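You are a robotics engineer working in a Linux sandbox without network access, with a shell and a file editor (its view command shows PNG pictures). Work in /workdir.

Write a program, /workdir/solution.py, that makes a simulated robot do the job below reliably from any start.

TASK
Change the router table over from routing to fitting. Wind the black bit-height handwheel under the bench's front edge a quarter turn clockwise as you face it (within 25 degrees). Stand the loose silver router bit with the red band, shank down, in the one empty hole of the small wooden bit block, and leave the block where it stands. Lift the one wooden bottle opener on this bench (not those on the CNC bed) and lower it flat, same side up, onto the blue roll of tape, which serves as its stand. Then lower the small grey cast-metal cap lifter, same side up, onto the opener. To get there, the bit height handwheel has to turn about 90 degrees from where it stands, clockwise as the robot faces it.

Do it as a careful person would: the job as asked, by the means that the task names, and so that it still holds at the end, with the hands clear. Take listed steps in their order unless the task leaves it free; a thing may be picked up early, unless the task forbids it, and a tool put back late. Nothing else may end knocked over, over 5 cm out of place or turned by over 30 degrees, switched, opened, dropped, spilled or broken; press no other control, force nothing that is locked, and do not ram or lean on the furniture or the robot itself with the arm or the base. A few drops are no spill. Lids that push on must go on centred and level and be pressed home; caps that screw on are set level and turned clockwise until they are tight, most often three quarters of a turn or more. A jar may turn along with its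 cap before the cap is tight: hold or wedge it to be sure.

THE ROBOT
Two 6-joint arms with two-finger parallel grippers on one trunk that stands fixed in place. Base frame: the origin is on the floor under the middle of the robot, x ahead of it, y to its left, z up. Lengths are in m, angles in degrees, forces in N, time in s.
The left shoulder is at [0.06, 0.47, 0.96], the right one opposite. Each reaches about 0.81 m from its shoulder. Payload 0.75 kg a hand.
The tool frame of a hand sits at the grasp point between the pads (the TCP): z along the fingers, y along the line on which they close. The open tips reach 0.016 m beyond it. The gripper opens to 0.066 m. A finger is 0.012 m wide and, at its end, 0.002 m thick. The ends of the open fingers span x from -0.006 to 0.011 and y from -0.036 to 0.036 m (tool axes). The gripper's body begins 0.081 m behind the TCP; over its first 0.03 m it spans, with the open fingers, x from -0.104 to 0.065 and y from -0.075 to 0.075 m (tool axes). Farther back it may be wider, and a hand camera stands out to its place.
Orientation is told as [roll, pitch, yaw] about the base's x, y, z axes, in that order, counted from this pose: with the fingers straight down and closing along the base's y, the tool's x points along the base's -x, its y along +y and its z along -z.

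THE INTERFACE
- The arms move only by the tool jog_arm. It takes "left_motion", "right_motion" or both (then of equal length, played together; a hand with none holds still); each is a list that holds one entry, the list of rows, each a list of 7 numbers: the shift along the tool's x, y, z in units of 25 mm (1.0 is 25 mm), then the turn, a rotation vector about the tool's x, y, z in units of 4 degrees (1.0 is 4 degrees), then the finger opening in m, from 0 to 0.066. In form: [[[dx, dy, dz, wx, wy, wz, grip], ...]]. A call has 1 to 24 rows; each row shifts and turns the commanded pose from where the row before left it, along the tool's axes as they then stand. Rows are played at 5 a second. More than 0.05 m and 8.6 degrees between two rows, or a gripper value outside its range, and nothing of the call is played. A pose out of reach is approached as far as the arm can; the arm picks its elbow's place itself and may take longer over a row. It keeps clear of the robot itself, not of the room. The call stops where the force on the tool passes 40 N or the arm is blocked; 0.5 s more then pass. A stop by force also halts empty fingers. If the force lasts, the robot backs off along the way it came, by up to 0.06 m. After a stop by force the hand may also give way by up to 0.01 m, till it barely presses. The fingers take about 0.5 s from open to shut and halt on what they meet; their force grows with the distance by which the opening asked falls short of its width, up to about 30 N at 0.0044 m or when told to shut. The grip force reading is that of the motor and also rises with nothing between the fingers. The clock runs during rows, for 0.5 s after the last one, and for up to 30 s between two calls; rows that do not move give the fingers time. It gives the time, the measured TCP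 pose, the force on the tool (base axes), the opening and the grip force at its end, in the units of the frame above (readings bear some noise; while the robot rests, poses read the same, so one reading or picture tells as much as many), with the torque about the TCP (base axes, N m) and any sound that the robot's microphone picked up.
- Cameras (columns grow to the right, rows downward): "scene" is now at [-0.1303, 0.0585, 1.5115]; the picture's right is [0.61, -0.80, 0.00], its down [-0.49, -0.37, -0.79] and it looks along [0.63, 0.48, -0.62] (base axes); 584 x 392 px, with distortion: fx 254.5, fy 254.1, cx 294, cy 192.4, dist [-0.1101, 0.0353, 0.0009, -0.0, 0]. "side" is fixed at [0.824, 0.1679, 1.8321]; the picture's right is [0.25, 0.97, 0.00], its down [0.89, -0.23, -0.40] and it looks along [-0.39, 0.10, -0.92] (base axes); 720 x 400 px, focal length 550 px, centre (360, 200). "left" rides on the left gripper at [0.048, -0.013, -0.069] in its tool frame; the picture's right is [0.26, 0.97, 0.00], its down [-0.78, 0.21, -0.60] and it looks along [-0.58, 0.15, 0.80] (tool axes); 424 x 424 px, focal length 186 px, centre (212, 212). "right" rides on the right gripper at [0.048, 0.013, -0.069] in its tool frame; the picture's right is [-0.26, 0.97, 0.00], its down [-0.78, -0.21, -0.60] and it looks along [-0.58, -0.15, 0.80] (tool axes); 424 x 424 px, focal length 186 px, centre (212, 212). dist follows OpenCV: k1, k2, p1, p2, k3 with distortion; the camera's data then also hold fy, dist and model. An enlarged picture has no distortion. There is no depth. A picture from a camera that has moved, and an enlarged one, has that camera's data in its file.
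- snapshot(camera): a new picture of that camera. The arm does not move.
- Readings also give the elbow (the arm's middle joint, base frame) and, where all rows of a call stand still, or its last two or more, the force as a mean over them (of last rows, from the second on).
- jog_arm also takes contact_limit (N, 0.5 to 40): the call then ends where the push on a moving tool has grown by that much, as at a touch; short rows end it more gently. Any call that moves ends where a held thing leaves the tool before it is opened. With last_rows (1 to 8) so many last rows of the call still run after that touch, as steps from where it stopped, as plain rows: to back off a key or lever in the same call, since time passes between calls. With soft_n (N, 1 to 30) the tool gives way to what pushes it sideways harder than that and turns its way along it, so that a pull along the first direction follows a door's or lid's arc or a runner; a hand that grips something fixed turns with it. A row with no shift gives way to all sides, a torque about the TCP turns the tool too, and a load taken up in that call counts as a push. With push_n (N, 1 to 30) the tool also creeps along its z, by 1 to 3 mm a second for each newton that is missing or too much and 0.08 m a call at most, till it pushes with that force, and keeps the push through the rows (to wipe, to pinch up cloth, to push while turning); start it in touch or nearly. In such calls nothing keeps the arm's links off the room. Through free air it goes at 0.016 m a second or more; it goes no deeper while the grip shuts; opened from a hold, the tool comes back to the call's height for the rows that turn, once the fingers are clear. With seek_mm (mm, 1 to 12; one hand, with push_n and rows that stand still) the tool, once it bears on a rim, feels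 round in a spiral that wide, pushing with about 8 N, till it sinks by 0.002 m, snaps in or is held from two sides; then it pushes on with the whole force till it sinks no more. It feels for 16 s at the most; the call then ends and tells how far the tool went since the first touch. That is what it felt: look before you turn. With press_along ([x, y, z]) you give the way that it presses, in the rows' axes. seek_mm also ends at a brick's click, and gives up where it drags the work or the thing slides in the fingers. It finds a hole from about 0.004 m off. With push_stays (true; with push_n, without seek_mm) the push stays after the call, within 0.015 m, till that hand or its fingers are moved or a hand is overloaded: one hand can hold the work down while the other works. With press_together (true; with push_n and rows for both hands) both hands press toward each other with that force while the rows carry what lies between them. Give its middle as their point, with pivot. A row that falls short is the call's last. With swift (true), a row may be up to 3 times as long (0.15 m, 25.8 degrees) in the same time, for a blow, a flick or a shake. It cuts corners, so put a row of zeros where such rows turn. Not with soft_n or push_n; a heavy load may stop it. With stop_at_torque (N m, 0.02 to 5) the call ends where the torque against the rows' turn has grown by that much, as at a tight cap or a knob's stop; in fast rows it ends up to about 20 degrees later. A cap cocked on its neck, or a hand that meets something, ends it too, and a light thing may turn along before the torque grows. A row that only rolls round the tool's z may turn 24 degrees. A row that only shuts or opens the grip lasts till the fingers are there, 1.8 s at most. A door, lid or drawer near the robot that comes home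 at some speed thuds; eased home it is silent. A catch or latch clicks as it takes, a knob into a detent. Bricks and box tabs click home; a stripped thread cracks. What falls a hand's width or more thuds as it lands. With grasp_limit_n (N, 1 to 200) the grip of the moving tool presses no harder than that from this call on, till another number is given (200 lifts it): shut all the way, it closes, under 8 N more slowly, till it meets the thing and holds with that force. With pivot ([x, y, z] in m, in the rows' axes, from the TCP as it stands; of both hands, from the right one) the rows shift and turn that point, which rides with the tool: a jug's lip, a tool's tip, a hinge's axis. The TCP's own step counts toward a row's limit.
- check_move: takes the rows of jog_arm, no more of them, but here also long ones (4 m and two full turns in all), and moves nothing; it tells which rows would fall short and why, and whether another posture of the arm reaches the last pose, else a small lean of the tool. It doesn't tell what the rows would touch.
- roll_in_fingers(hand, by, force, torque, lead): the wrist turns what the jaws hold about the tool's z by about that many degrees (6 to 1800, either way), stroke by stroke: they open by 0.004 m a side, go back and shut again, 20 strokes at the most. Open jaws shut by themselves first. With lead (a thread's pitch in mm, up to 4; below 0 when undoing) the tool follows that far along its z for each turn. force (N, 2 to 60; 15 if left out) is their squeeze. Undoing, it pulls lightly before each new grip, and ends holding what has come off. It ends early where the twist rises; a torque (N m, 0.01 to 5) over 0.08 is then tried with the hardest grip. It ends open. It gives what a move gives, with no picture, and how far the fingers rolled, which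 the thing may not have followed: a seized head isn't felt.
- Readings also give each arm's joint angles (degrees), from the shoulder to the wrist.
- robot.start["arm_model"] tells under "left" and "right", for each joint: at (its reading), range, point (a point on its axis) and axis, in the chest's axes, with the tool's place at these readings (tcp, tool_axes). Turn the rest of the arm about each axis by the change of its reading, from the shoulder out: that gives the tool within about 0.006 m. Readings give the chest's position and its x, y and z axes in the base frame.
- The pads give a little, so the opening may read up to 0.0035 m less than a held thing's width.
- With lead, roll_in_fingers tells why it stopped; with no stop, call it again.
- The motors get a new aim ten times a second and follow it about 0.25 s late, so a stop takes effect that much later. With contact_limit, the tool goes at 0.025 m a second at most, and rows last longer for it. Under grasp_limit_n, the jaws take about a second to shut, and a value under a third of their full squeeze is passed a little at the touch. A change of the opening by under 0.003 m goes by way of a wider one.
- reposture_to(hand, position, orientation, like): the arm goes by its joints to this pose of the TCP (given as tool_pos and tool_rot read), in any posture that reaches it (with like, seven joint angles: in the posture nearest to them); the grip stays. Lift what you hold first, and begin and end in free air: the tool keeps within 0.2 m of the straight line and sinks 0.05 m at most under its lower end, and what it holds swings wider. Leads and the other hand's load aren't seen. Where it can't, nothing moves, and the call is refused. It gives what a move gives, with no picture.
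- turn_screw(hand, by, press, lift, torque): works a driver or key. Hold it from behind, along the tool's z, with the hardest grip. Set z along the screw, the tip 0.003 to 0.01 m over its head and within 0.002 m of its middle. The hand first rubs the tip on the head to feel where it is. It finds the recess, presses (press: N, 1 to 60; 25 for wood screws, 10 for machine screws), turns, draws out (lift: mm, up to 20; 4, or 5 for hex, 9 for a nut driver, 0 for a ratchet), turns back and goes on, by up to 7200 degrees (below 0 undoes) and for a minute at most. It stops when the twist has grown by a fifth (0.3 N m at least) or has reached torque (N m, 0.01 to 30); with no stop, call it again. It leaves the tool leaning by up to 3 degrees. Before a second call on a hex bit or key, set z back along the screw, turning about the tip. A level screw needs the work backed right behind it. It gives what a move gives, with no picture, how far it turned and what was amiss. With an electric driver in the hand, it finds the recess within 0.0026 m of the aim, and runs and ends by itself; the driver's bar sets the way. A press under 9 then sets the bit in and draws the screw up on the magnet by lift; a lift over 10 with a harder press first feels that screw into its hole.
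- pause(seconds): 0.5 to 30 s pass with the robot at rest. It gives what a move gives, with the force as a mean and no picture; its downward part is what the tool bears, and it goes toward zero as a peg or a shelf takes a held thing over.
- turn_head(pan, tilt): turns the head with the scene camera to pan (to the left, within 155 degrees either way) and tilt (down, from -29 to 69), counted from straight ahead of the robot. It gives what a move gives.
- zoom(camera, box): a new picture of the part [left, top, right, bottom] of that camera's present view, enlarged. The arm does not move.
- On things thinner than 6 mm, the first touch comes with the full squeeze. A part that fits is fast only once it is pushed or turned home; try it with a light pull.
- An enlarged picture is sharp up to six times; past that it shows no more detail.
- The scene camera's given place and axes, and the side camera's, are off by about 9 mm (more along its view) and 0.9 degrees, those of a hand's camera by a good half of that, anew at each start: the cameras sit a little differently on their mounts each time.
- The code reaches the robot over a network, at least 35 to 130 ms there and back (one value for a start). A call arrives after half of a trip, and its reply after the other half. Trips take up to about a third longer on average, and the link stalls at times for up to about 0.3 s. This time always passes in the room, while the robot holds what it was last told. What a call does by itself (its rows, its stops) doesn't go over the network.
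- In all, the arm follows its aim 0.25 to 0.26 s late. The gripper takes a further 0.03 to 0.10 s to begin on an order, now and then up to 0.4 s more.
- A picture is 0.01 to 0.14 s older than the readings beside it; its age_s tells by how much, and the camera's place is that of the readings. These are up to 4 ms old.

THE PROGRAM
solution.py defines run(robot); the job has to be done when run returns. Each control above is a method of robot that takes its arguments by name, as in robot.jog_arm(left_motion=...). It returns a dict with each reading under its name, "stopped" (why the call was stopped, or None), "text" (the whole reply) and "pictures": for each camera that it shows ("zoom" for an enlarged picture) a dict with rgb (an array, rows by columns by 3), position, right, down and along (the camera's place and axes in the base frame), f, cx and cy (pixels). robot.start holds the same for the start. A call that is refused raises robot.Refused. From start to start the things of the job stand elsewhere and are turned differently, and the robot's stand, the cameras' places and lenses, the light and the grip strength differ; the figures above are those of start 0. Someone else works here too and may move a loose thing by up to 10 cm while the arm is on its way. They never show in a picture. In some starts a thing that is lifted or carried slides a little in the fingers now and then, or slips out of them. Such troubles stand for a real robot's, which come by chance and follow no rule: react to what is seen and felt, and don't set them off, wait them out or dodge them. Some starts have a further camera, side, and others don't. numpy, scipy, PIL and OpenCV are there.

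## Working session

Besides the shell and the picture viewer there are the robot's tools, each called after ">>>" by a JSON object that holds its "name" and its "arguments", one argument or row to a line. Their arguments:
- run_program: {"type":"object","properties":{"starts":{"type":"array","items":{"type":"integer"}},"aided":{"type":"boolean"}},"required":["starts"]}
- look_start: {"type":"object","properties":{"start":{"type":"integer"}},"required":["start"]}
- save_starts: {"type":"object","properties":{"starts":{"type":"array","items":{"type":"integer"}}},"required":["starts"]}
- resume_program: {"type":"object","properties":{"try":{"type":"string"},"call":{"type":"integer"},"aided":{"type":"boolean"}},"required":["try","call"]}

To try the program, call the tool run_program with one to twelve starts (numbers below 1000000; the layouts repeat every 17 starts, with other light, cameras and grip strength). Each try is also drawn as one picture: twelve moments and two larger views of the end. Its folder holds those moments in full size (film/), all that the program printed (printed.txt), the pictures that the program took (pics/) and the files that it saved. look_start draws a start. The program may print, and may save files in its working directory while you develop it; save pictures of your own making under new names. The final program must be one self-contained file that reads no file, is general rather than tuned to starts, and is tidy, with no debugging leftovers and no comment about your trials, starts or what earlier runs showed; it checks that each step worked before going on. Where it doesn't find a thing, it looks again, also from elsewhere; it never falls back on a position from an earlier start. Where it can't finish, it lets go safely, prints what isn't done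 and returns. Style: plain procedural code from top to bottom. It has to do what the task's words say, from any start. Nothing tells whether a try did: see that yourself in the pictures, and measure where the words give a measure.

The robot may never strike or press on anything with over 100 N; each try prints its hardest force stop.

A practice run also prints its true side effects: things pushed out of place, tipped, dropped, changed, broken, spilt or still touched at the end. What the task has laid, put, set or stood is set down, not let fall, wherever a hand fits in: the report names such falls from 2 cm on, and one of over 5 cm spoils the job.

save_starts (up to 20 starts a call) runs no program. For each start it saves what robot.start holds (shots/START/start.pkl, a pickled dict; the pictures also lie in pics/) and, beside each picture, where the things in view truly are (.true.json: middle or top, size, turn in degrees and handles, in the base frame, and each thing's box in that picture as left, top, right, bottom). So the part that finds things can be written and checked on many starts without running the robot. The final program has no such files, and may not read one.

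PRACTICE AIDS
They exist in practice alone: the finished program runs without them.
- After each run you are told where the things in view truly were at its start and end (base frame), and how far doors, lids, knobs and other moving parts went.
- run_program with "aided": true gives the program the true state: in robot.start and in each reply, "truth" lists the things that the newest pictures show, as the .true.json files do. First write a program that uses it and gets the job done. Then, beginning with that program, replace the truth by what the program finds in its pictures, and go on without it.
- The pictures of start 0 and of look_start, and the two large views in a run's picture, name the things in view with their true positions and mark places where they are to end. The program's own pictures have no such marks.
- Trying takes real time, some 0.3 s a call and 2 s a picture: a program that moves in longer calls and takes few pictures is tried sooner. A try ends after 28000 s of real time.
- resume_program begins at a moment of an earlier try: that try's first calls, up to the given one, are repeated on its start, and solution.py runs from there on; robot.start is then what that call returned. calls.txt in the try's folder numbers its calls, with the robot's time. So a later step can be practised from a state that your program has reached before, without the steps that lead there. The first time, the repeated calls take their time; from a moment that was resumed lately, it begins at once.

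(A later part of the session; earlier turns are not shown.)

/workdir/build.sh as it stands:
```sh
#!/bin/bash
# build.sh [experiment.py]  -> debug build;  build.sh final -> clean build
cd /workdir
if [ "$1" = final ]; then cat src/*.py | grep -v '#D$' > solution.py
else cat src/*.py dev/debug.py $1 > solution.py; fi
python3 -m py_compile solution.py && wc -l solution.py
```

>>> {"name": "run_program", "arguments": {
  "starts": [10209,10210,10212,10213,10216,8501,8508,8511,8514,8515,11900,11909]
}}

```text
start 10209: the program ran to its end; ended at 321 s after 251 calls; force stops 0; side effects: none; picture: runs/048_start10209/film.png
truly, at the start (base frame, m): bit height handwheel middle [0.525, -0.81, 0.749], turned to -0.0 degrees (shut 0.0, open 360.0); straight bit middle [0.622, -0.507, 0.834], turned 90.0 degrees; fourth bit hole top [0.67, -0.626, 0.838], turned 0.0 degrees; rounded bottle opener middle [0.671, -0.15, 0.839], turned 2.0 degrees; masking tape middle [0.62, -0.303, 0.842], turned 6.0 degrees; cast cap lifter middle [0.734, -0.433, 0.841], turned 103.0 degrees; v-groove bit middle [0.67, -0.578, 0.869], turned 0.0 degrees; end mill middle [0.67, -0.554, 0.871], turned 0.0 degrees; ball-nose bit middle [0.67, -0.602, 0.871], turned 0.0 degrees; bit block middle [0.67, -0.59, 0.845], turned -90.0 degrees
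truly, at the end (base frame, m): bit height handwheel middle [0.525, -0.814, 0.745], turned to 91.1 degrees (shut 0.0, open 360.0); straight bit middle [0.671, -0.627, 0.87], turned 66.0 degrees; fourth bit hole top [0.671, -0.626, 0.838], turned 0.0 degrees; rounded bottle opener middle [0.624, -0.302, 0.864], turned 22.0 degrees; masking tape middle [0.62, -0.303, 0.842], turned 6.0 degrees; cast cap lifter middle [0.628, -0.3, 0.885], turned 102.0 degrees
truly, parts that move: bit height handwheel turns from 0 (shut) to 360 (open) degrees: -0 at the start, -0 to 91.1 on the way, 91.1 at the end; round-over bit turns from 0 (shut) to 360 (open) degrees: 0 at the start, 0 to 0 on the way, 0 at the end; outfeed featherboard knob turns from 0 (shut) to 180 (open) degrees: 0 at the start, 0 to 0 on the way, 0 at the end; outfeed featherboard slides from 0 (shut) to 22 (open) mm: 0 at the start, 0 to 0 on the way, 0 at the end; router fence slides from 0 (shut) to 113 (open) mm: 0 at the start, 0 to 0 on the way, 0 at the end; infeed featherboard knob turns from 0 (shut) to 180 (open) degrees: 0 at the start, 0 to 0 on the way, 0 at the end; guide bearing turns from 0 (shut) to 360 (open) degrees: 0 at the start, 0 to 0 on the way, 0 at the end; infeed featherboard slides from 0 (shut) to 22 (open) mm: 0 at the start, 0 to 0 on the way, 0 at the end
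The job is done.

start 10210: the program ran to its end; ended at 331 s after 248 calls; force stops 0; side effects: none; picture: runs/048_start10210/film.png
truly, at the start (base frame, m): bit height handwheel middle [0.425, -0.31, 0.749], turned to -0.0 degrees (shut 0.0, open 360.0); straight bit middle [0.522, -0.008, 0.834], turned 90.0 degrees; fourth bit hole top [0.57, -0.126, 0.838], turned 0.0 degrees; rounded bottle opener middle [0.47, 0.268, 0.839], turned 93.0 degrees; masking tape middle [0.649, 0.288, 0.842], turned 53.0 degrees; cast cap lifter middle [0.614, 0.09, 0.841], turned -174.0 degrees; v-groove bit middle [0.57, -0.078, 0.869], turned 0.0 degrees; ball-nose bit middle [0.57, -0.102, 0.871], turned 0.0 degrees; end mill middle [0.57, -0.054, 0.871], turned 0.0 degrees; bit block middle [0.57, -0.09, 0.845], turned -90.0 degrees
truly, at the end (base frame, m): bit height handwheel middle [0.425, -0.314, 0.745], turned to 93.7 degrees (shut 0.0, open 360.0); straight bit middle [0.57, -0.126, 0.87], turned 112.0 degrees; fourth bit hole top [0.57, -0.126, 0.838], turned 0.0 degrees; rounded bottle opener middle [0.651, 0.287, 0.864], turned 42.0 degrees; masking tape middle [0.649, 0.288, 0.842], turned 53.0 degrees; cast cap lifter middle [0.653, 0.287, 0.885], turned -163.0 degrees
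truly, parts that move: bit height handwheel turns from 0 (shut) to 360 (open) degrees: -0 at the start, -0 to 93.7 on the way, 93.7 at the end; infeed featherboard knob turns from 0 (shut) to 180 (open) degrees: 0 at the start, 0 to 0 on the way, 0 at the end; round-over bit turns from 0 (shut) to 360 (open) degrees: 0 at the start, 0 to 0 on the way, 0 at the end; infeed featherboard slides from 0 (shut) to 22 (open) mm: 0 at the start, 0 to 0 on the way, 0 at the end; router switch turns from 0 (shut) to 30 (open) degrees: -0 at the start, -0 to -0 on the way, -0 at the end; sander switch slides from 0 (shut) to 14 (open) mm: 0 at the start, 0 to 0 on the way, 0 at the end; router fence slides from 0 (shut) to 113 (open) mm: 0 at the start, 0 to 0 on the way, 0 at the end; outfeed featherboard knob turns from 0 (shut) to 180 (open) degrees: 0 at the start, 0 to 0 on the way, 0 at the end
The job is done.

start 10212: the program ran to its end; ended at 349 s after 249 calls; force stops 0; side effects: none; picture: runs/048_start10212/film.png
truly, at the start (base frame, m): bit height handwheel middle [0.425, -0.31, 0.749], turned to -0.0 degrees (shut 0.0, open 360.0); straight bit middle [0.522, -0.007, 0.834], turned 90.0 degrees; fourth bit hole top [0.57, -0.126, 0.838], turned 0.0 degrees; rounded bottle opener middle [0.5, 0.26, 0.839], turned -90.0 degrees; masking tape middle [0.641, 0.195, 0.842], turned -90.0 degrees; cast cap lifter middle [0.613, 0.052, 0.841], turned -3.0 degrees; v-groove bit middle [0.57, -0.078, 0.869], turned 0.0 degrees; ball-nose bit middle [0.57, -0.102, 0.871], turned 0.0 degrees; bit block middle [0.57, -0.09, 0.845], turned -90.0 degrees
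truly, at the end (base frame, m): bit height handwheel middle [0.425, -0.314, 0.745], turned to 94.1 degrees (shut 0.0, open 360.0); straight bit middle [0.57, -0.126, 0.87], turned 112.0 degrees; fourth bit hole top [0.57, -0.126, 0.838], turned 0.0 degrees; rounded bottle opener middle [0.642, 0.193, 0.864], turned -21.0 degrees; masking tape middle [0.641, 0.195, 0.842], turned -90.0 degrees; cast cap lifter middle [0.641, 0.19, 0.885], turned 6.0 degrees
truly, parts that move: bit height handwheel turns from 0 (shut) to 360 (open) degrees: -0 at the start, -0 to 94.1 on the way, 94.1 at the end; infeed featherboard knob turns from 0 (shut) to 180 (open) degrees: 0 at the start, 0 to 0 on the way, 0 at the end; round-over bit turns from 0 (shut) to 360 (open) degrees: 0 at the start, 0 to 0 on the way, 0 at the end; infeed featherboard slides from 0 (shut) to 22 (open) mm: 0 at the start, 0 to 0 on the way, 0 at the end; router switch turns from 0 (shut) to 30 (open) degrees: -0 at the start, -0 to -0 on the way, -0 at the end; infeed fence knob turns from 0 (shut) to 180 (open) degrees: 0 at the start, 0 to 0 on the way, 0 at the end; router fence slides from 0 (shut) to 113 (open) mm: 0 at the start, 0 to 0 on the way, 0 at the end; outfeed featherboard knob turns from 0 (shut) to 180 (open) degrees: 0 at the start, 0 to 0 on the way, 0 at the end
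The job is done.

start 10213: the program ran to its end; ended at 409 s after 301 calls; force stops 0; side effects: none; picture: runs/048_start10213/film.png
truly, at the start (base frame, m): bit height handwheel middle [0.325, -0.51, 0.749], turned to -0.0 degrees (shut 0.0, open 360.0); straight bit middle [0.422, -0.207, 0.834], turned 90.0 degrees; fourth bit hole top [0.47, -0.326, 0.838], turned 0.0 degrees; rounded bottle opener middle [0.425, 0.187, 0.839], turned 179.0 degrees; masking tape middle [0.541, -0.005, 0.842], turned -90.0 degrees; cast cap lifter middle [0.516, -0.146, 0.841], turned -171.0 degrees; v-groove bit middle [0.47, -0.278, 0.869], turned 0.0 degrees; ball-nose bit middle [0.47, -0.302, 0.871], turned 0.0 degrees; end mill middle [0.47, -0.254, 0.871], turned 0.0 degrees; bit block middle [0.47, -0.29, 0.845], turned -90.0 degrees
truly, at the end (base frame, m): bit height handwheel middle [0.325, -0.514, 0.745], turned to 96.0 degrees (shut 0.0, open 360.0); straight bit middle [0.468, -0.325, 0.87], turned 111.0 degrees; fourth bit hole top [0.469, -0.326, 0.838], turned -1.0 degrees; rounded bottle opener middle [0.539, -0.01, 0.864], turned -4.0 degrees; masking tape middle [0.541, -0.005, 0.842], turned -90.0 degrees; cast cap lifter middle [0.54, -0.009, 0.885], turned -171.0 degrees
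truly, parts that move: bit height handwheel turns from 0 (shut) to 360 (open) degrees: -0 at the start, -0 to 96 on the way, 96 at the end; infeed featherboard knob turns from 0 (shut) to 180 (open) degrees: 0 at the start, 0 to 0 on the way, 0 at the end; guide bearing turns from 0 (shut) to 360 (open) degrees: 0 at the start, 0 to 0 on the way, 0 at the end; round-over bit turns from 0 (shut) to 360 (open) degrees: 0 at the start, 0 to 0 on the way, 0 at the end; infeed featherboard slides from 0 (shut) to 22 (open) mm: 0 at the start, 0 to 0 on the way, 0 at the end; router switch turns from 0 (shut) to 30 (open) degrees: -0 at the start, -0 to -0 on the way, -0 at the end; router fence slides from 0 (shut) to 113 (open) mm: 0 at the start, 0 to 0 on the way, 0 at the end; outfeed featherboard knob turns from 0 (shut) to 180 (open) degrees: 0 at the start, 0 to 0 on the way, 0 at the end
The job is done.

start 10216: the program ran to its end; ended at 313 s after 234 calls; force stops 0; side effects: none; picture: runs/048_start10216/film.png
truly, at the start (base frame, m): bit height handwheel middle [0.275, -0.26, 0.749], turned to -0.0 degrees (shut 0.0, open 360.0); straight bit middle [0.372, 0.043, 0.834], turned 90.0 degrees; fourth bit hole top [0.42, -0.076, 0.838], turned 0.0 degrees; rounded bottle opener middle [0.35, 0.31, 0.839], turned -90.0 degrees; masking tape middle [0.491, 0.245, 0.842], turned -90.0 degrees; cast cap lifter middle [0.375, 0.114, 0.841], turned 179.0 degrees; v-groove bit middle [0.42, -0.028, 0.869], turned 0.0 degrees; ball-nose bit middle [0.42, -0.052, 0.871], turned 0.0 degrees; end mill middle [0.42, -0.004, 0.871], turned 0.0 degrees; bit block middle [0.42, -0.04, 0.845], turned -90.0 degrees; round-over bit middle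 [0.675, -0.02, 0.826], turned to 0.0 degrees (shut 0.0, open 360.0)
truly, at the end (base frame, m): bit height handwheel middle [0.275, -0.264, 0.745], turned to 89.8 degrees (shut 0.0, open 360.0); straight bit middle [0.421, -0.075, 0.87], turned 112.0 degrees; fourth bit hole top [0.421, -0.075, 0.838], turned 0.0 degrees; rounded bottle opener middle [0.493, 0.242, 0.864], turned -61.0 degrees; masking tape middle [0.491, 0.245, 0.842], turned -90.0 degrees; cast cap lifter middle [0.494, 0.24, 0.885], turned 179.0 degrees
truly, parts that move: bit height handwheel turns from 0 (shut) to 360 (open) degrees: -0 at the start, -0 to 89.8 on the way, 89.8 at the end; round-over bit turns from 0 (shut) to 360 (open) degrees: 0 at the start, 0 to 0 on the way, 0 at the end; infeed featherboard knob turns from 0 (shut) to 180 (open) degrees: 0 at the start, 0 to 0 on the way, 0 at the end; infeed featherboard slides from 0 (shut) to 22 (open) mm: 0 at the start, 0 to 0 on the way, 0 at the end; router switch turns from 0 (shut) to 30 (open) degrees: -0 at the start, -0 to -0 on the way, -0 at the end; sander switch slides from 0 (shut) to 14 (open) mm: 0 at the start, 0 to 0 on the way, 0 at the end; router fence slides from 0 (shut) to 113 (open) mm: 0 at the start, 0 to 0 on the way, 0 at the end; guide bearing turns from 0 (shut) to 360 (open) degrees: 0 at the start, 0 to 0 on the way, 0 at the end
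The job is done.

start 8501: the program ran to its end; ended at 387 s after 271 calls; force stops 0; side effects: none; picture: runs/048_start8501/film.png
truly, at the start (base frame, m): bit height handwheel middle [0.475, -0.16, 0.749], turned to -0.0 degrees (shut 0.0, open 360.0); straight bit middle [0.572, 0.142, 0.834], turned 90.0 degrees; fourth bit hole top [0.62, 0.024, 0.838], turned 0.0 degrees; rounded bottle opener middle [0.55, 0.41, 0.839], turned -90.0 degrees; masking tape middle [0.691, 0.345, 0.842], turned -90.0 degrees; cast cap lifter middle [0.669, 0.174, 0.841], turned -30.0 degrees; ball-nose bit middle [0.62, 0.048, 0.871], turned 0.0 degrees; v-groove bit middle [0.62, 0.072, 0.869], turned 0.0 degrees; bit block middle [0.62, 0.06, 0.845], turned -90.0 degrees; end mill middle [0.62, 0.096, 0.871], turned 0.0 degrees
truly, at the end (base frame, m): bit height handwheel middle [0.475, -0.164, 0.745], turned to 87.6 degrees (shut 0.0, open 360.0); straight bit middle [0.619, 0.023, 0.87], turned 81.0 degrees; fourth bit hole top [0.619, 0.022, 0.838], turned 0.0 degrees; rounded bottle opener middle [0.694, 0.344, 0.864], turned -31.0 degrees; masking tape middle [0.691, 0.345, 0.842], turned -90.0 degrees; cast cap lifter middle [0.693, 0.346, 0.885], turned -31.0 degrees
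truly, parts that move: bit height handwheel turns from 0 (shut) to 360 (open) degrees: -0 at the start, -0 to 87.6 on the way, 87.6 at the end; router switch turns from 0 (shut) to 30 (open) degrees: -0 at the start, -0 to -0 on the way, -0 at the end; sander switch slides from 0 (shut) to 14 (open) mm: 0 at the start, 0 to 0 on the way, 0 at the end; infeed featherboard knob turns from 0 (shut) to 180 (open) degrees: 0 at the start, 0 to 0 on the way, 0 at the end; sander pad turns from 0 (shut) to 360 (open) degrees: -0 at the start, -0 to -0 on the way, -0 at the end; infeed featherboard slides from 0 (shut) to 22 (open) mm: 0 at the start, 0 to 0 on the way, 0 at the end; round-over bit turns from 0 (shut) to 360 (open) degrees: 0 at the start, 0 to 0 on the way, 0 at the end; guide bearing turns from 0 (shut) to 360 (open) degrees: 0 at the start, 0 to 0 on the way, 0 at the end
A move of the left arm ended early: stopped in row 8 (left hand): the held thing left the tool; the commanded pose is now the measured one
The job is done.

start 8508: the program ran to its end; ended at 361 s after 270 calls; force stops 0; side effects: none; picture: runs/048_start8508/film.png
truly, at the start (base frame, m): bit height handwheel middle [0.425, -0.21, 0.749], turned to -0.0 degrees (shut 0.0, open 360.0); straight bit middle [0.522, 0.093, 0.834], turned 90.0 degrees; fourth bit hole top [0.57, -0.026, 0.838], turned 0.0 degrees; rounded bottle opener middle [0.526, 0.472, 0.839], turned -178.0 degrees; masking tape middle [0.641, 0.295, 0.842], turned -90.0 degrees; cast cap lifter middle [0.539, 0.161, 0.841], turned -98.0 degrees; ball-nose bit middle [0.57, -0.002, 0.871], turned 0.0 degrees; v-groove bit middle [0.57, 0.022, 0.869], turned 0.0 degrees; end mill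 middle [0.57, 0.046, 0.871], turned 0.0 degrees; bit block middle [0.57, 0.01, 0.845], turned -90.0 degrees
truly, at the end (base frame, m): bit height handwheel middle [0.425, -0.214, 0.745], turned to 90.6 degrees (shut 0.0, open 360.0); straight bit middle [0.57, -0.026, 0.87], turned 92.0 degrees; fourth bit hole top [0.57, -0.026, 0.838], turned 0.0 degrees; rounded bottle opener middle [0.647, 0.294, 0.864], turned -55.0 degrees; masking tape middle [0.641, 0.295, 0.842], turned -90.0 degrees; cast cap lifter middle [0.648, 0.286, 0.885], turned -56.0 degrees
truly, parts that move: bit height handwheel turns from 0 (shut) to 360 (open) degrees: -0 at the start, -0 to 90.6 on the way, 90.6 at the end; router switch turns from 0 (shut) to 30 (open) degrees: -0 at the start, -0 to -0 on the way, -0 at the end; infeed featherboard knob turns from 0 (shut) to 180 (open) degrees: 0 at the start, 0 to 0 on the way, 0 at the end; sander switch slides from 0 (shut) to 14 (open) mm: 0 at the start, 0 to 0 on the way, 0 at the end; infeed featherboard slides from 0 (shut) to 22 (open) mm: 0 at the start, 0 to 0 on the way, 0 at the end; round-over bit turns from 0 (shut) to 360 (open) degrees: 0 at the start, 0 to 0 on the way, 0 at the end; infeed fence knob turns from 0 (shut) to 180 (open) degrees: 0 at the start, 0 to 0 on the way, 0 at the end; guide bearing turns from 0 (shut) to 360 (open) degrees: 0 at the start, 0 to 0 on the way, 0 at the end
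The job is done.

start 8511: the program ran to its end; ended at 314 s after 254 calls; force stops 0; side effects: none; picture: runs/048_start8511/film.png
truly, at the start (base frame, m): bit height handwheel middle [0.525, -0.01, 0.749], turned to -0.0 degrees (shut 0.0, open 360.0); straight bit middle [0.622, 0.292, 0.834], turned 90.0 degrees; fourth bit hole top [0.67, 0.174, 0.838], turned 0.0 degrees; rounded bottle opener middle [0.564, 0.569, 0.839], turned 89.0 degrees; masking tape middle [0.737, 0.564, 0.842], turned 10.0 degrees; cast cap lifter middle [0.645, 0.365, 0.841], turned -160.0 degrees; end mill middle [0.67, 0.246, 0.871], turned 0.0 degrees; v-groove bit middle [0.67, 0.222, 0.869], turned 0.0 degrees; ball-nose bit middle [0.67, 0.198, 0.871], turned 0.0 degrees
truly, at the end (base frame, m): bit height handwheel middle [0.525, -0.014, 0.745], turned to 92.6 degrees (shut 0.0, open 360.0); straight bit middle [0.669, 0.174, 0.87], turned 37.0 degrees; fourth bit hole top [0.669, 0.174, 0.838], turned 0.0 degrees; rounded bottle opener middle [0.739, 0.563, 0.864], turned 39.0 degrees; masking tape middle [0.737, 0.564, 0.842], turned 10.0 degrees; cast cap lifter middle [0.741, 0.562, 0.885], turned -159.0 degrees
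truly, parts that move: bit height handwheel turns from 0 (shut) to 360 (open) degrees: -0 at the start, -0 to 92.6 on the way, 92.6 at the end; outfeed featherboard knob turns from 0 (shut) to 180 (open) degrees: 0 at the start, 0 to 0 on the way, 0 at the end; round-over bit turns from 0 (shut) to 360 (open) degrees: 0 at the start, 0 to 0 on the way, 0 at the end; outfeed featherboard slides from 0 (shut) to 22 (open) mm: 0 at the start, 0 to 0 on the way, 0 at the end; infeed featherboard knob turns from 0 (shut) to 180 (open) degrees: 0 at the start, 0 to 0 on the way, 0 at the end; router fence slides from 0 (shut) to 113 (open) mm: 0 at the start, 0 to 0 on the way, 0 at the end; infeed featherboard slides from 0 (shut) to 22 (open) mm: 0 at the start, 0 to 0 on the way, 0 at the end; guide bearing turns from 0 (shut) to 360 (open) degrees: 0 at the start, 0 to 0 on the way, 0 at the end
The job is done.

start 8514: the program ran to its end; ended at 410 s after 306 calls; force stops 0; side effects: none; picture: runs/048_start8514/film.png
truly, at the start (base frame, m): bit height handwheel middle [0.375, -0.26, 0.749], turned to -0.0 degrees (shut 0.0, open 360.0); straight bit middle [0.472, 0.043, 0.834], turned 90.0 degrees; fourth bit hole top [0.52, -0.076, 0.838], turned 0.0 degrees; rounded bottle opener middle [0.442, 0.338, 0.839], turned -89.0 degrees; masking tape middle [0.591, 0.245, 0.842], turned -90.0 degrees; cast cap lifter middle [0.586, 0.096, 0.841], turned 69.0 degrees; ball-nose bit middle [0.52, -0.052, 0.871], turned 0.0 degrees; v-groove bit middle [0.52, -0.028, 0.869], turned 0.0 degrees; bit block middle [0.52, -0.04, 0.845], turned -90.0 degrees
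truly, at the end (base frame, m): bit height handwheel middle [0.375, -0.264, 0.745], turned to 92.5 degrees (shut 0.0, open 360.0); straight bit middle [0.521, -0.077, 0.87], turned 111.0 degrees; fourth bit hole top [0.52, -0.077, 0.838], turned 0.0 degrees; rounded bottle opener middle [0.593, 0.243, 0.864], turned 3.0 degrees; masking tape middle [0.592, 0.245, 0.842], turned -90.0 degrees; cast cap lifter middle [0.593, 0.244, 0.885], turned 69.0 degrees
truly, parts that move: bit height handwheel turns from 0 (shut) to 360 (open) degrees: -0 at the start, -0 to 92.5 on the way, 92.5 at the end; infeed featherboard knob turns from 0 (shut) to 180 (open) degrees: 0 at the start, 0 to 0 on the way, 0 at the end; round-over bit turns from 0 (shut) to 360 (open) degrees: 0 at the start, 0 to 0 on the way, 0 at the end; infeed featherboard slides from 0 (shut) to 22 (open) mm: 0 at the start, 0 to 0 on the way, 0 at the end; router switch turns from 0 (shut) to 30 (open) degrees: -0 at the start, -0 to -0 on the way, -0 at the end; sander switch slides from 0 (shut) to 14 (open) mm: 0 at the start, 0 to 0 on the way, 0 at the end; router fence slides from 0 (shut) to 113 (open) mm: 0 at the start, 0 to 0 on the way, 0 at the end; outfeed featherboard knob turns from 0 (shut) to 180 (open) degrees: 0 at the start, 0 to 0 on the way, 0 at the end
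A move of the right arm ended early: stopped in row 17 (right hand): the held thing left the tool; the commanded pose is now the measured one
A move of the left arm ended early: stopped in row 9 (left hand): the held thing left the tool; the commanded pose is now the measured one
The job is done.

start 8515: the program ran to its end; ended at 347 s after 259 calls; force stops 0; side effects: none; picture: runs/048_start8515/film.png
truly, at the start (base frame, m): bit height handwheel middle [0.425, -0.21, 0.749], turned to -0.0 degrees (shut 0.0, open 360.0); straight bit middle [0.522, 0.092, 0.834], turned 90.0 degrees; fourth bit hole top [0.57, -0.026, 0.838], turned 0.0 degrees; rounded bottle opener middle [0.5, 0.36, 0.839], turned -90.0 degrees; masking tape middle [0.659, 0.325, 0.842], turned -83.0 degrees; cast cap lifter middle [0.552, 0.161, 0.841], turned 94.0 degrees; end mill middle [0.57, 0.046, 0.871], turned 0.0 degrees; v-groove bit middle [0.57, 0.022, 0.869], turned 0.0 degrees; ball-nose bit middle [0.57, -0.002, 0.871], turned 0.0 degrees; bit block middle [0.57, 0.01, 0.845], turned -90.0 degrees
truly, at the end (base frame, m): bit height handwheel middle [0.425, -0.214, 0.745], turned to 86.1 degrees (shut 0.0, open 360.0); straight bit middle [0.57, -0.027, 0.87], turned 92.0 degrees; fourth bit hole top [0.57, -0.027, 0.838], turned 0.0 degrees; rounded bottle opener middle [0.666, 0.321, 0.864], turned -67.0 degrees; masking tape middle [0.659, 0.325, 0.842], turned -83.0 degrees; cast cap lifter middle [0.669, 0.316, 0.885], turned 117.0 degrees
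truly, parts that move: bit height handwheel turns from 0 (shut) to 360 (open) degrees: -0 at the start, -0 to 86.1 on the way, 86.1 at the end; router switch turns from 0 (shut) to 30 (open) degrees: -0 at the start, -0 to -0 on the way, -0 at the end; infeed featherboard knob turns from 0 (shut) to 180 (open) degrees: 0 at the start, 0 to 0 on the way, 0 at the end; infeed featherboard slides from 0 (shut) to 22 (open) mm: 0 at the start, 0 to 0 on the way, 0 at the end; sander switch slides from 0 (shut) to 14 (open) mm: 0 at the start, 0 to 0 on the way, 0 at the end; round-over bit turns from 0 (shut) to 360 (open) degrees: 0 at the start, 0 to 0 on the way, 0 at the end; guide bearing turns from 0 (shut) to 360 (open) degrees: 0 at the start, 0 to 0 on the way, 0 at the end; outfeed featherboard knob turns from 0 (shut) to 180 (open) degrees: 0 at the start, 0 to 0 on the way, 0 at the end
The job is done.

start 11900: the program ran to its end; ended at 362 s after 276 calls; force stops 0; side effects: none; picture: runs/048_start11900/film.png
truly, at the start (base frame, m): bit height handwheel middle [0.475, 0.04, 0.749], turned to -0.0 degrees (shut 0.0, open 360.0); straight bit middle [0.572, 0.343, 0.834], turned 90.0 degrees; fourth bit hole top [0.62, 0.224, 0.838], turned 0.0 degrees; rounded bottle opener middle [0.55, 0.61, 0.839], turned -90.0 degrees; masking tape middle [0.691, 0.545, 0.842], turned -90.0 degrees; cast cap lifter middle [0.583, 0.406, 0.841], turned 103.0 degrees; v-groove bit middle [0.62, 0.272, 0.869], turned 0.0 degrees; bit block middle [0.62, 0.26, 0.845], turned -90.0 degrees
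truly, at the end (base frame, m): bit height handwheel middle [0.475, 0.036, 0.745], turned to 93.5 degrees (shut 0.0, open 360.0); straight bit middle [0.62, 0.224, 0.87], turned 67.0 degrees; fourth bit hole top [0.62, 0.224, 0.838], turned 0.0 degrees; rounded bottle opener middle [0.693, 0.543, 0.864], turned -51.0 degrees; masking tape middle [0.691, 0.545, 0.842], turned -90.0 degrees; cast cap lifter middle [0.695, 0.541, 0.885], turned 143.0 degrees
truly, parts that move: bit height handwheel turns from 0 (shut) to 360 (open) degrees: -0 at the start, -0 to 93.5 on the way, 93.5 at the end; round-over bit turns from 0 (shut) to 360 (open) degrees: 0 at the start, 0 to 0 on the way, 0 at the end; outfeed featherboard knob turns from 0 (shut) to 180 (open) degrees: 0 at the start, 0 to 0 on the way, 0 at the end; outfeed featherboard slides from 0 (shut) to 22 (open) mm: 0 at the start, 0 to 0 on the way, 0 at the end; router fence slides from 0 (shut) to 113 (open) mm: 0 at the start, 0 to 0 on the way, 0 at the end; infeed featherboard knob turns from 0 (shut) to 180 (open) degrees: 0 at the start, 0 to 0 on the way, 0 at the end; infeed featherboard slides from 0 (shut) to 22 (open) mm: 0 at the start, 0 to 0 on the way, 0 at the end; guide bearing turns from 0 (shut) to 360 (open) degrees: 0 at the start, 0 to 0 on the way, 0 at the end
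The job is done.

start 11909: the program ran to its end; ended at 287 s after 230 calls; force stops 0; side effects: none; picture: runs/048_start11909/film.png
truly, at the start (base frame, m): bit height handwheel middle [0.525, -0.81, 0.749], turned to -0.0 degrees (shut 0.0, open 360.0); straight bit middle [0.622, -0.508, 0.834], turned 90.0 degrees; fourth bit hole top [0.67, -0.626, 0.838], turned 0.0 degrees; rounded bottle opener middle [0.671, -0.15, 0.839], turned 2.0 degrees; masking tape middle [0.62, -0.303, 0.842], turned 6.0 degrees; cast cap lifter middle [0.734, -0.433, 0.841], turned 103.0 degrees
truly, at the end (base frame, m): bit height handwheel middle [0.525, -0.814, 0.745], turned to 94.4 degrees (shut 0.0, open 360.0); straight bit middle [0.669, -0.626, 0.87], turned 68.0 degrees; fourth bit hole top [0.669, -0.626, 0.838], turned -1.0 degrees; rounded bottle opener middle [0.621, -0.302, 0.864], turned 12.0 degrees; masking tape middle [0.62, -0.303, 0.842], turned 6.0 degrees; cast cap lifter middle [0.618, -0.303, 0.885], turned 103.0 degrees
truly, parts that move: bit height handwheel turns from 0 (shut) to 360 (open) degrees: -0 at the start, -0 to 94.4 on the way, 94.4 at the end; round-over bit turns from 0 (shut) to 360 (open) degrees: 0 at the start, 0 to 0 on the way, 0 at the end; outfeed featherboard knob turns from 0 (shut) to 180 (open) degrees: 0 at the start, 0 to 0 on the way, 0 at the end; outfeed featherboard slides from 0 (shut) to 22 (open) mm: 0 at the start, 0 to 0 on the way, 0 at the end; router fence slides from 0 (shut) to 113 (open) mm: 0 at the start, 0 to 0 on the way, 0 at the end; infeed featherboard knob turns from 0 (shut) to 180 (open) degrees: 0 at the start, 0 to 0 on the way, 0 at the end; guide bearing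 turns from 0 (shut) to 360 (open) degrees: 0 at the start, 0 to 0 on the way, 0 at the end; infeed featherboard slides from 0 (shut) to 22 (open) mm: 0 at the start, 0 to 0 on the way, 0 at the end
The job is done.
```

```bash
cd /workdir; python3 dev/dig.py '048*'; cp -r src /tmp/src_v12; ./build.sh final; cp solution.py /tmp/solution_final.py; awk 'length>120' solution.py; grep -c '#D' solution.py; grep -n 'log(' solution.py | grep -v np.log
```

```text
048_start8501 W bi~ g bi! g op! g [LOST@150] op! g li! g tilt3/w20 | tips 3 head 0.94 mount 0.80 wheel 0.99 badlooks 0/21
048_start8508 W bi~ g bi! g op~ g op! g li! g | tips 3 head 0.94 mount 0.76 wheel 0.99 badlooks 7/28
048_start8511 W bi~ g tilt3/w8 bi! g op! g li! g | tips 6 head 0.94 mount 0.71 wheel 0.99 badlooks 0/15
048_start8514 W bi~ g [LOST@67] bi~ g bi! g tilt6/w8 op! g [LOST@192] op! g tilt6/w50 li! g tilt5/w20 | tips 4 head 0.96 mount 0.87 wheel 0.98 badlooks 0/28
048_start8515 W bi~ g bi! g op! op! g li! g | tips 3 head 0.95 mount 0.78 wheel 0.99 badlooks 2/24
048_start10209 W bi~ g bi! g tilt3/w8 op! g li! g | tips 10 head 0.92 mount 0.62 wheel 1.00 badlooks 1/24
048_start10210 W bi~ g bi! g op! g li! g | tips 3 head 0.94 mount 0.77 wheel 0.95 badlooks 0/16
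048_start10212 W bi~ g bi! g op! g li! g | tips 4 head 0.95 mount 0.75 wheel 0.93 badlooks 0/20
048_start10213 W bi~ g bi! g op~ g op! op~ g op! g li! g | tips 4 head 0.96 mount 0.79 wheel 0.99 badlooks 0/29
048_start10216 W bi~ g bi! g op! g li! g | tips 4 head 0.95 mount 0.76 wheel 0.97 badlooks 0/19
048_start11900 W bi~ g bi! g op! g tilt4/w50 op~ g op! g li! g | tips 5 head 0.94 mount 0.86 wheel 0.98 badlooks 0/26
048_start11909 W bi~ g bi! g op! g li! g | tips 4 head 0.93 mount 0.60 wheel 1.00 badlooks 0/13
1814 solution.py
0
```

```bash
cd /workdir; for d in runs/0[34]*; do if [ -f $d/log.txt ]; then m=$(grep -E '^ *[0-9]+ +[0-9.]+ mount' $d/log.txt | awk '{printf "%s:%.2f@%s ", $4, $5, $1}'); if echo "$m" | grep -qE ':0\.6'; then echo $d $m; fi; fi; done; grep -E ' look ' runs/048_start8508/log.txt | cut -c1-150 | awk '$6<0.6'; grep -n '#D' src/d_world.py | cut -c1-220
```

```text
runs/034_start9 right:0.68@34 left:0.94@120
runs/037_start3409 right:0.60@26 right:0.76@31
runs/038_start3409 right:0.60@25 right:0.78@30
runs/039_start5101 right:0.73@28 left:0.68@56
runs/042_start170009 right:0.60@26 right:0.77@31
runs/046_start8509 right:0.60@26 right:0.78@31
runs/048_start10209 right:0.62@27
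runs/048_start11909 right:0.60@27 right:0.76@32
 175  270.7   look left 197 0.545 [-0.4596  2.0871  0.1734] [ 0.7733 -0.1587 -1.0624]
 178  274.1   look left 171 0.5897 [-1.3963  1.7047 -0.5276] [ 0.6526 -0.0007 -1.102 ]
 181  277.6   look left 142 0.4656 [-2.6717  1.2001 -1.2998] [ 0.8339  0.2142 -0.9702]
 184  281.1   look left 124 0.519 [-0.1425  1.5623  1.3889] [ 0.1439  0.054  -0.2211]
 187  284.5   look left 103 0.369 [0. 0. 0.] [-0.  0.  0.]
 190  288.0   look left 52 0.449 [0. 0. 0.] [-0. -0.  0.]
 193  291.7   look left 67 0.3214 [0. 0. 0.] [-0. -0. -0.]
 196  294.9   look left 61 0.1071 [0. 0. 0.] [-0.  0. -0.]
 200  296.4   look left 62 0.1404 [0. 0. 0.] [-0. -0. -0.]
 225  324.8   look left 318 0.4181 [0. 0. 0.] [-0. -0. -0.]
 233  335.9   look left 79 0.4143 [0. 0. 0.] [ 0. -0. -0.]
8:    log("  white", len(colours))  #D
34:    log("head", quality, change)  #D
102:        before = tool_pose(arm)  #D
105:        log("  look", arm["hand"], len(edges), quality, (tool_pose(arm) - before)[:3, 3] * 1e3, np.degrees(rotation_of(tool_pose(arm) @ inv(before))))  #D
124:    for view, edges in shots: keep("mount", view, edges=edges)  #D
128:        log("  mounting", hand, quality, change)  #D
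131:    log("mount", hand, best)  #D
```

```bash
cd /workdir; for d in runs/046_start8509 runs/048_start11909 runs/042_start170009 runs/037_start3409 runs/048_start10209; do echo $d; grep -E 'mounting' $d/log.txt | cut -c1-150; done; grep TIP runs/048_start10209/log.txt | cut -c1-160; grep TIP runs/046_start8502/log.txt | cut -c1-160
```

```text
runs/046_start8509
  26   31.8   mounting right 0.5099 [-0.0005  0.0027  0.0001 -0.0026 -0.0066 -0.0009]
  26   31.8   mounting right 0.5099 [-0.0005  0.0027  0.     -0.0026 -0.0066 -0.0009]
  31   39.3   mounting right 0.7756 [-0.0007  0.0027  0.0001 -0.0029 -0.0052 -0.001 ]
  31   39.3   mounting right 0.7723 [-0.0007  0.0027  0.0001 -0.0029 -0.0052 -0.001 ]
runs/048_start11909
  27   32.5   mounting right 0.4686 [-0.0011 -0.0028  0.0073 -0.0001  0.0005  0.0042]
  27   32.5   mounting right 0.4686 [-0.0011 -0.0028  0.0073 -0.0001  0.0006  0.0042]
  32   39.9   mounting right 0.7565 [-0.0012 -0.0026  0.0071  0.0007  0.0024  0.0056]
  32   39.9   mounting right 0.7565 [-0.0012 -0.0026  0.0071  0.0007  0.0024  0.0056]
runs/042_start170009
  26   30.8   mounting right 0.4158 [ 0.003  -0.0015 -0.0013 -0.0112  0.0152 -0.0069]
  26   30.8   mounting right 0.4158 [ 0.003  -0.0015 -0.0014 -0.0111  0.0155 -0.0068]
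  31   38.5   mounting right 0.769 [ 0.0041  0.0006 -0.0001  0.0051 -0.0015  0.004 ]
  31   38.5   mounting right 0.769 [ 0.0041  0.0006 -0.0001  0.0051 -0.0016  0.0041]
runs/037_start3409
  26   28.3   mounting right 0.5017 [0.0063 0.0029 0.004  0.0091 0.0019 0.0085]
  26   28.3   mounting right 0.5017 [0.0063 0.0029 0.004  0.0091 0.0019 0.0085]
  31   35.5   mounting right 0.7559 [0.0066 0.0028 0.0037 0.0077 0.0015 0.0077]
  31   35.5   mounting right 0.7559 [0.0066 0.0028 0.0037 0.0077 0.0015 0.0077]
runs/048_start10209
  27   31.2   mounting right 0.6246 [ 0.0017  0.0031  0.0023 -0.0004 -0.002  -0.0039]
  27   31.2   mounting right 0.6246 [ 0.0017  0.0031  0.0023 -0.0004 -0.002  -0.0038]
 101  163.3 TIP 0.008 [ 2.4904 -1.8634  2.2264] [-0.2534 -0.8969] aim [0. 0.] depth -0.0015
 105  166.9 TIP 0.004 [ 0.794  -1.5203  2.0134] [ 0.1817 -0.1415] aim [0. 0.] depth -0.0015
 109  170.6 TIP -0.004 [ 1.06    0.7894 -0.0973] [-0.2066 -0.6959] aim [0. 0.] depth 0.0005
 113  174.2 TIP 0.004 [-0.209   0.8469  4.2423] [-0.9198  0.1963] aim [-0.53   -0.3947] depth -0.004
 117  177.9 TIP -0.004 [-0.6466  1.0339 -0.3141] [-0.1481 -0.128 ] aim [-0.53   -0.3947] depth 0.0005
 121  181.4 TIP 0.004 [-0.7969 -0.2215  3.4841] [-0.0507 -0.2536] aim [-0.2067 -0.9116] depth -0.003
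 125  185.0 TIP -0.004 [-0.6157 -1.2519 -0.0694] [-0.2353  0.0336] aim [-0.2067 -0.9116] depth 0.0005
 129  188.5 TIP 0.004 [-0.6441 -2.0001 -0.0586] [-0.0498  0.0094] aim [ 0.1011 -0.2857] depth 0.0005
 133  191.9 TIP -0.004 [ 0.5045  0.269  -3.7325] [-0.16 -0.17] aim [ 0.1011 -0.2857] depth 0.004
 137  195.6 TIP -0.0117 [  0.4947   0.411  -11.6647] [-0.2747 -0.1745] aim [ 0.1011 -0.2857] depth 0.012
 118  184.6 TIP 0.008 [-1.6046 -1.0078  7.4605] [0.4795 0.3012] aim [0. 0.] depth -0.0075
 122  187.9 TIP 0.004 [1.0364 0.3485 4.5568] [ 1.0582 -0.353 ] aim [0. 0.] depth -0.0035
 126  191.5 TIP -0.004 [-0.0718  0.6853 -0.6251] [0.2305 0.0403] aim [0. 0.] depth 0.001
 130  194.8 TIP 0.004 [ 1.8133 -1.0904  1.9386] [-2.1765  0.8231] aim [ 0.0359 -0.3426] depth -0.0015
 134  199.0 TIP -0.004 [ 1.5929 -0.2866 -0.3198] [-2.546  -0.0827] aim [ 0.0359 -0.3426] depth 0.0005
 138  202.8 TIP 0.004 [-2.3561 -1.7564  2.0364] [ 1.6346 -0.1401] aim [-0.7605 -0.1993] depth -0.002
 142  206.3 TIP -0.004 [-0.588  0.11  -0.815] [ 0.2891 -0.2166] aim [-0.7605 -0.1993] depth 0.001
 146  209.5 TIP 0.004 [0.1375 0.5357 5.8136] [ 0.2347 -0.4997] aim [-0.4665 -0.2544] depth -0.0055
 150  213.2 TIP -0.004 [-0.4404  0.5789 -1.0528] [ 0.1632 -0.3239] aim [-0.4665 -0.2544] depth 0.0015
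 154  216.4 TIP 0.004 [ 0.1773 -0.0838  4.9759] [ 1.0728 -0.1448] aim [-0.2463 -0.5438] depth -0.0045
 158  220.0 TIP -0.004 [-0.0054 -0.5079 -1.6574] [0.1278 0.0159] aim [-0.2463 -0.5438] depth 0.002
 162  223.4 TIP -0.0097 [-0.1686 -0.5634 -7.8643] [ 0.045  -0.1079] aim [-0.2463 -0.5438] depth 0.008
 166  226.9 TIP -0.015 [ -0.7369  -0.3067 -12.7831] [ 0.1468 -0.292 ] aim [-0.2463 -0.5438] depth 0.013
```

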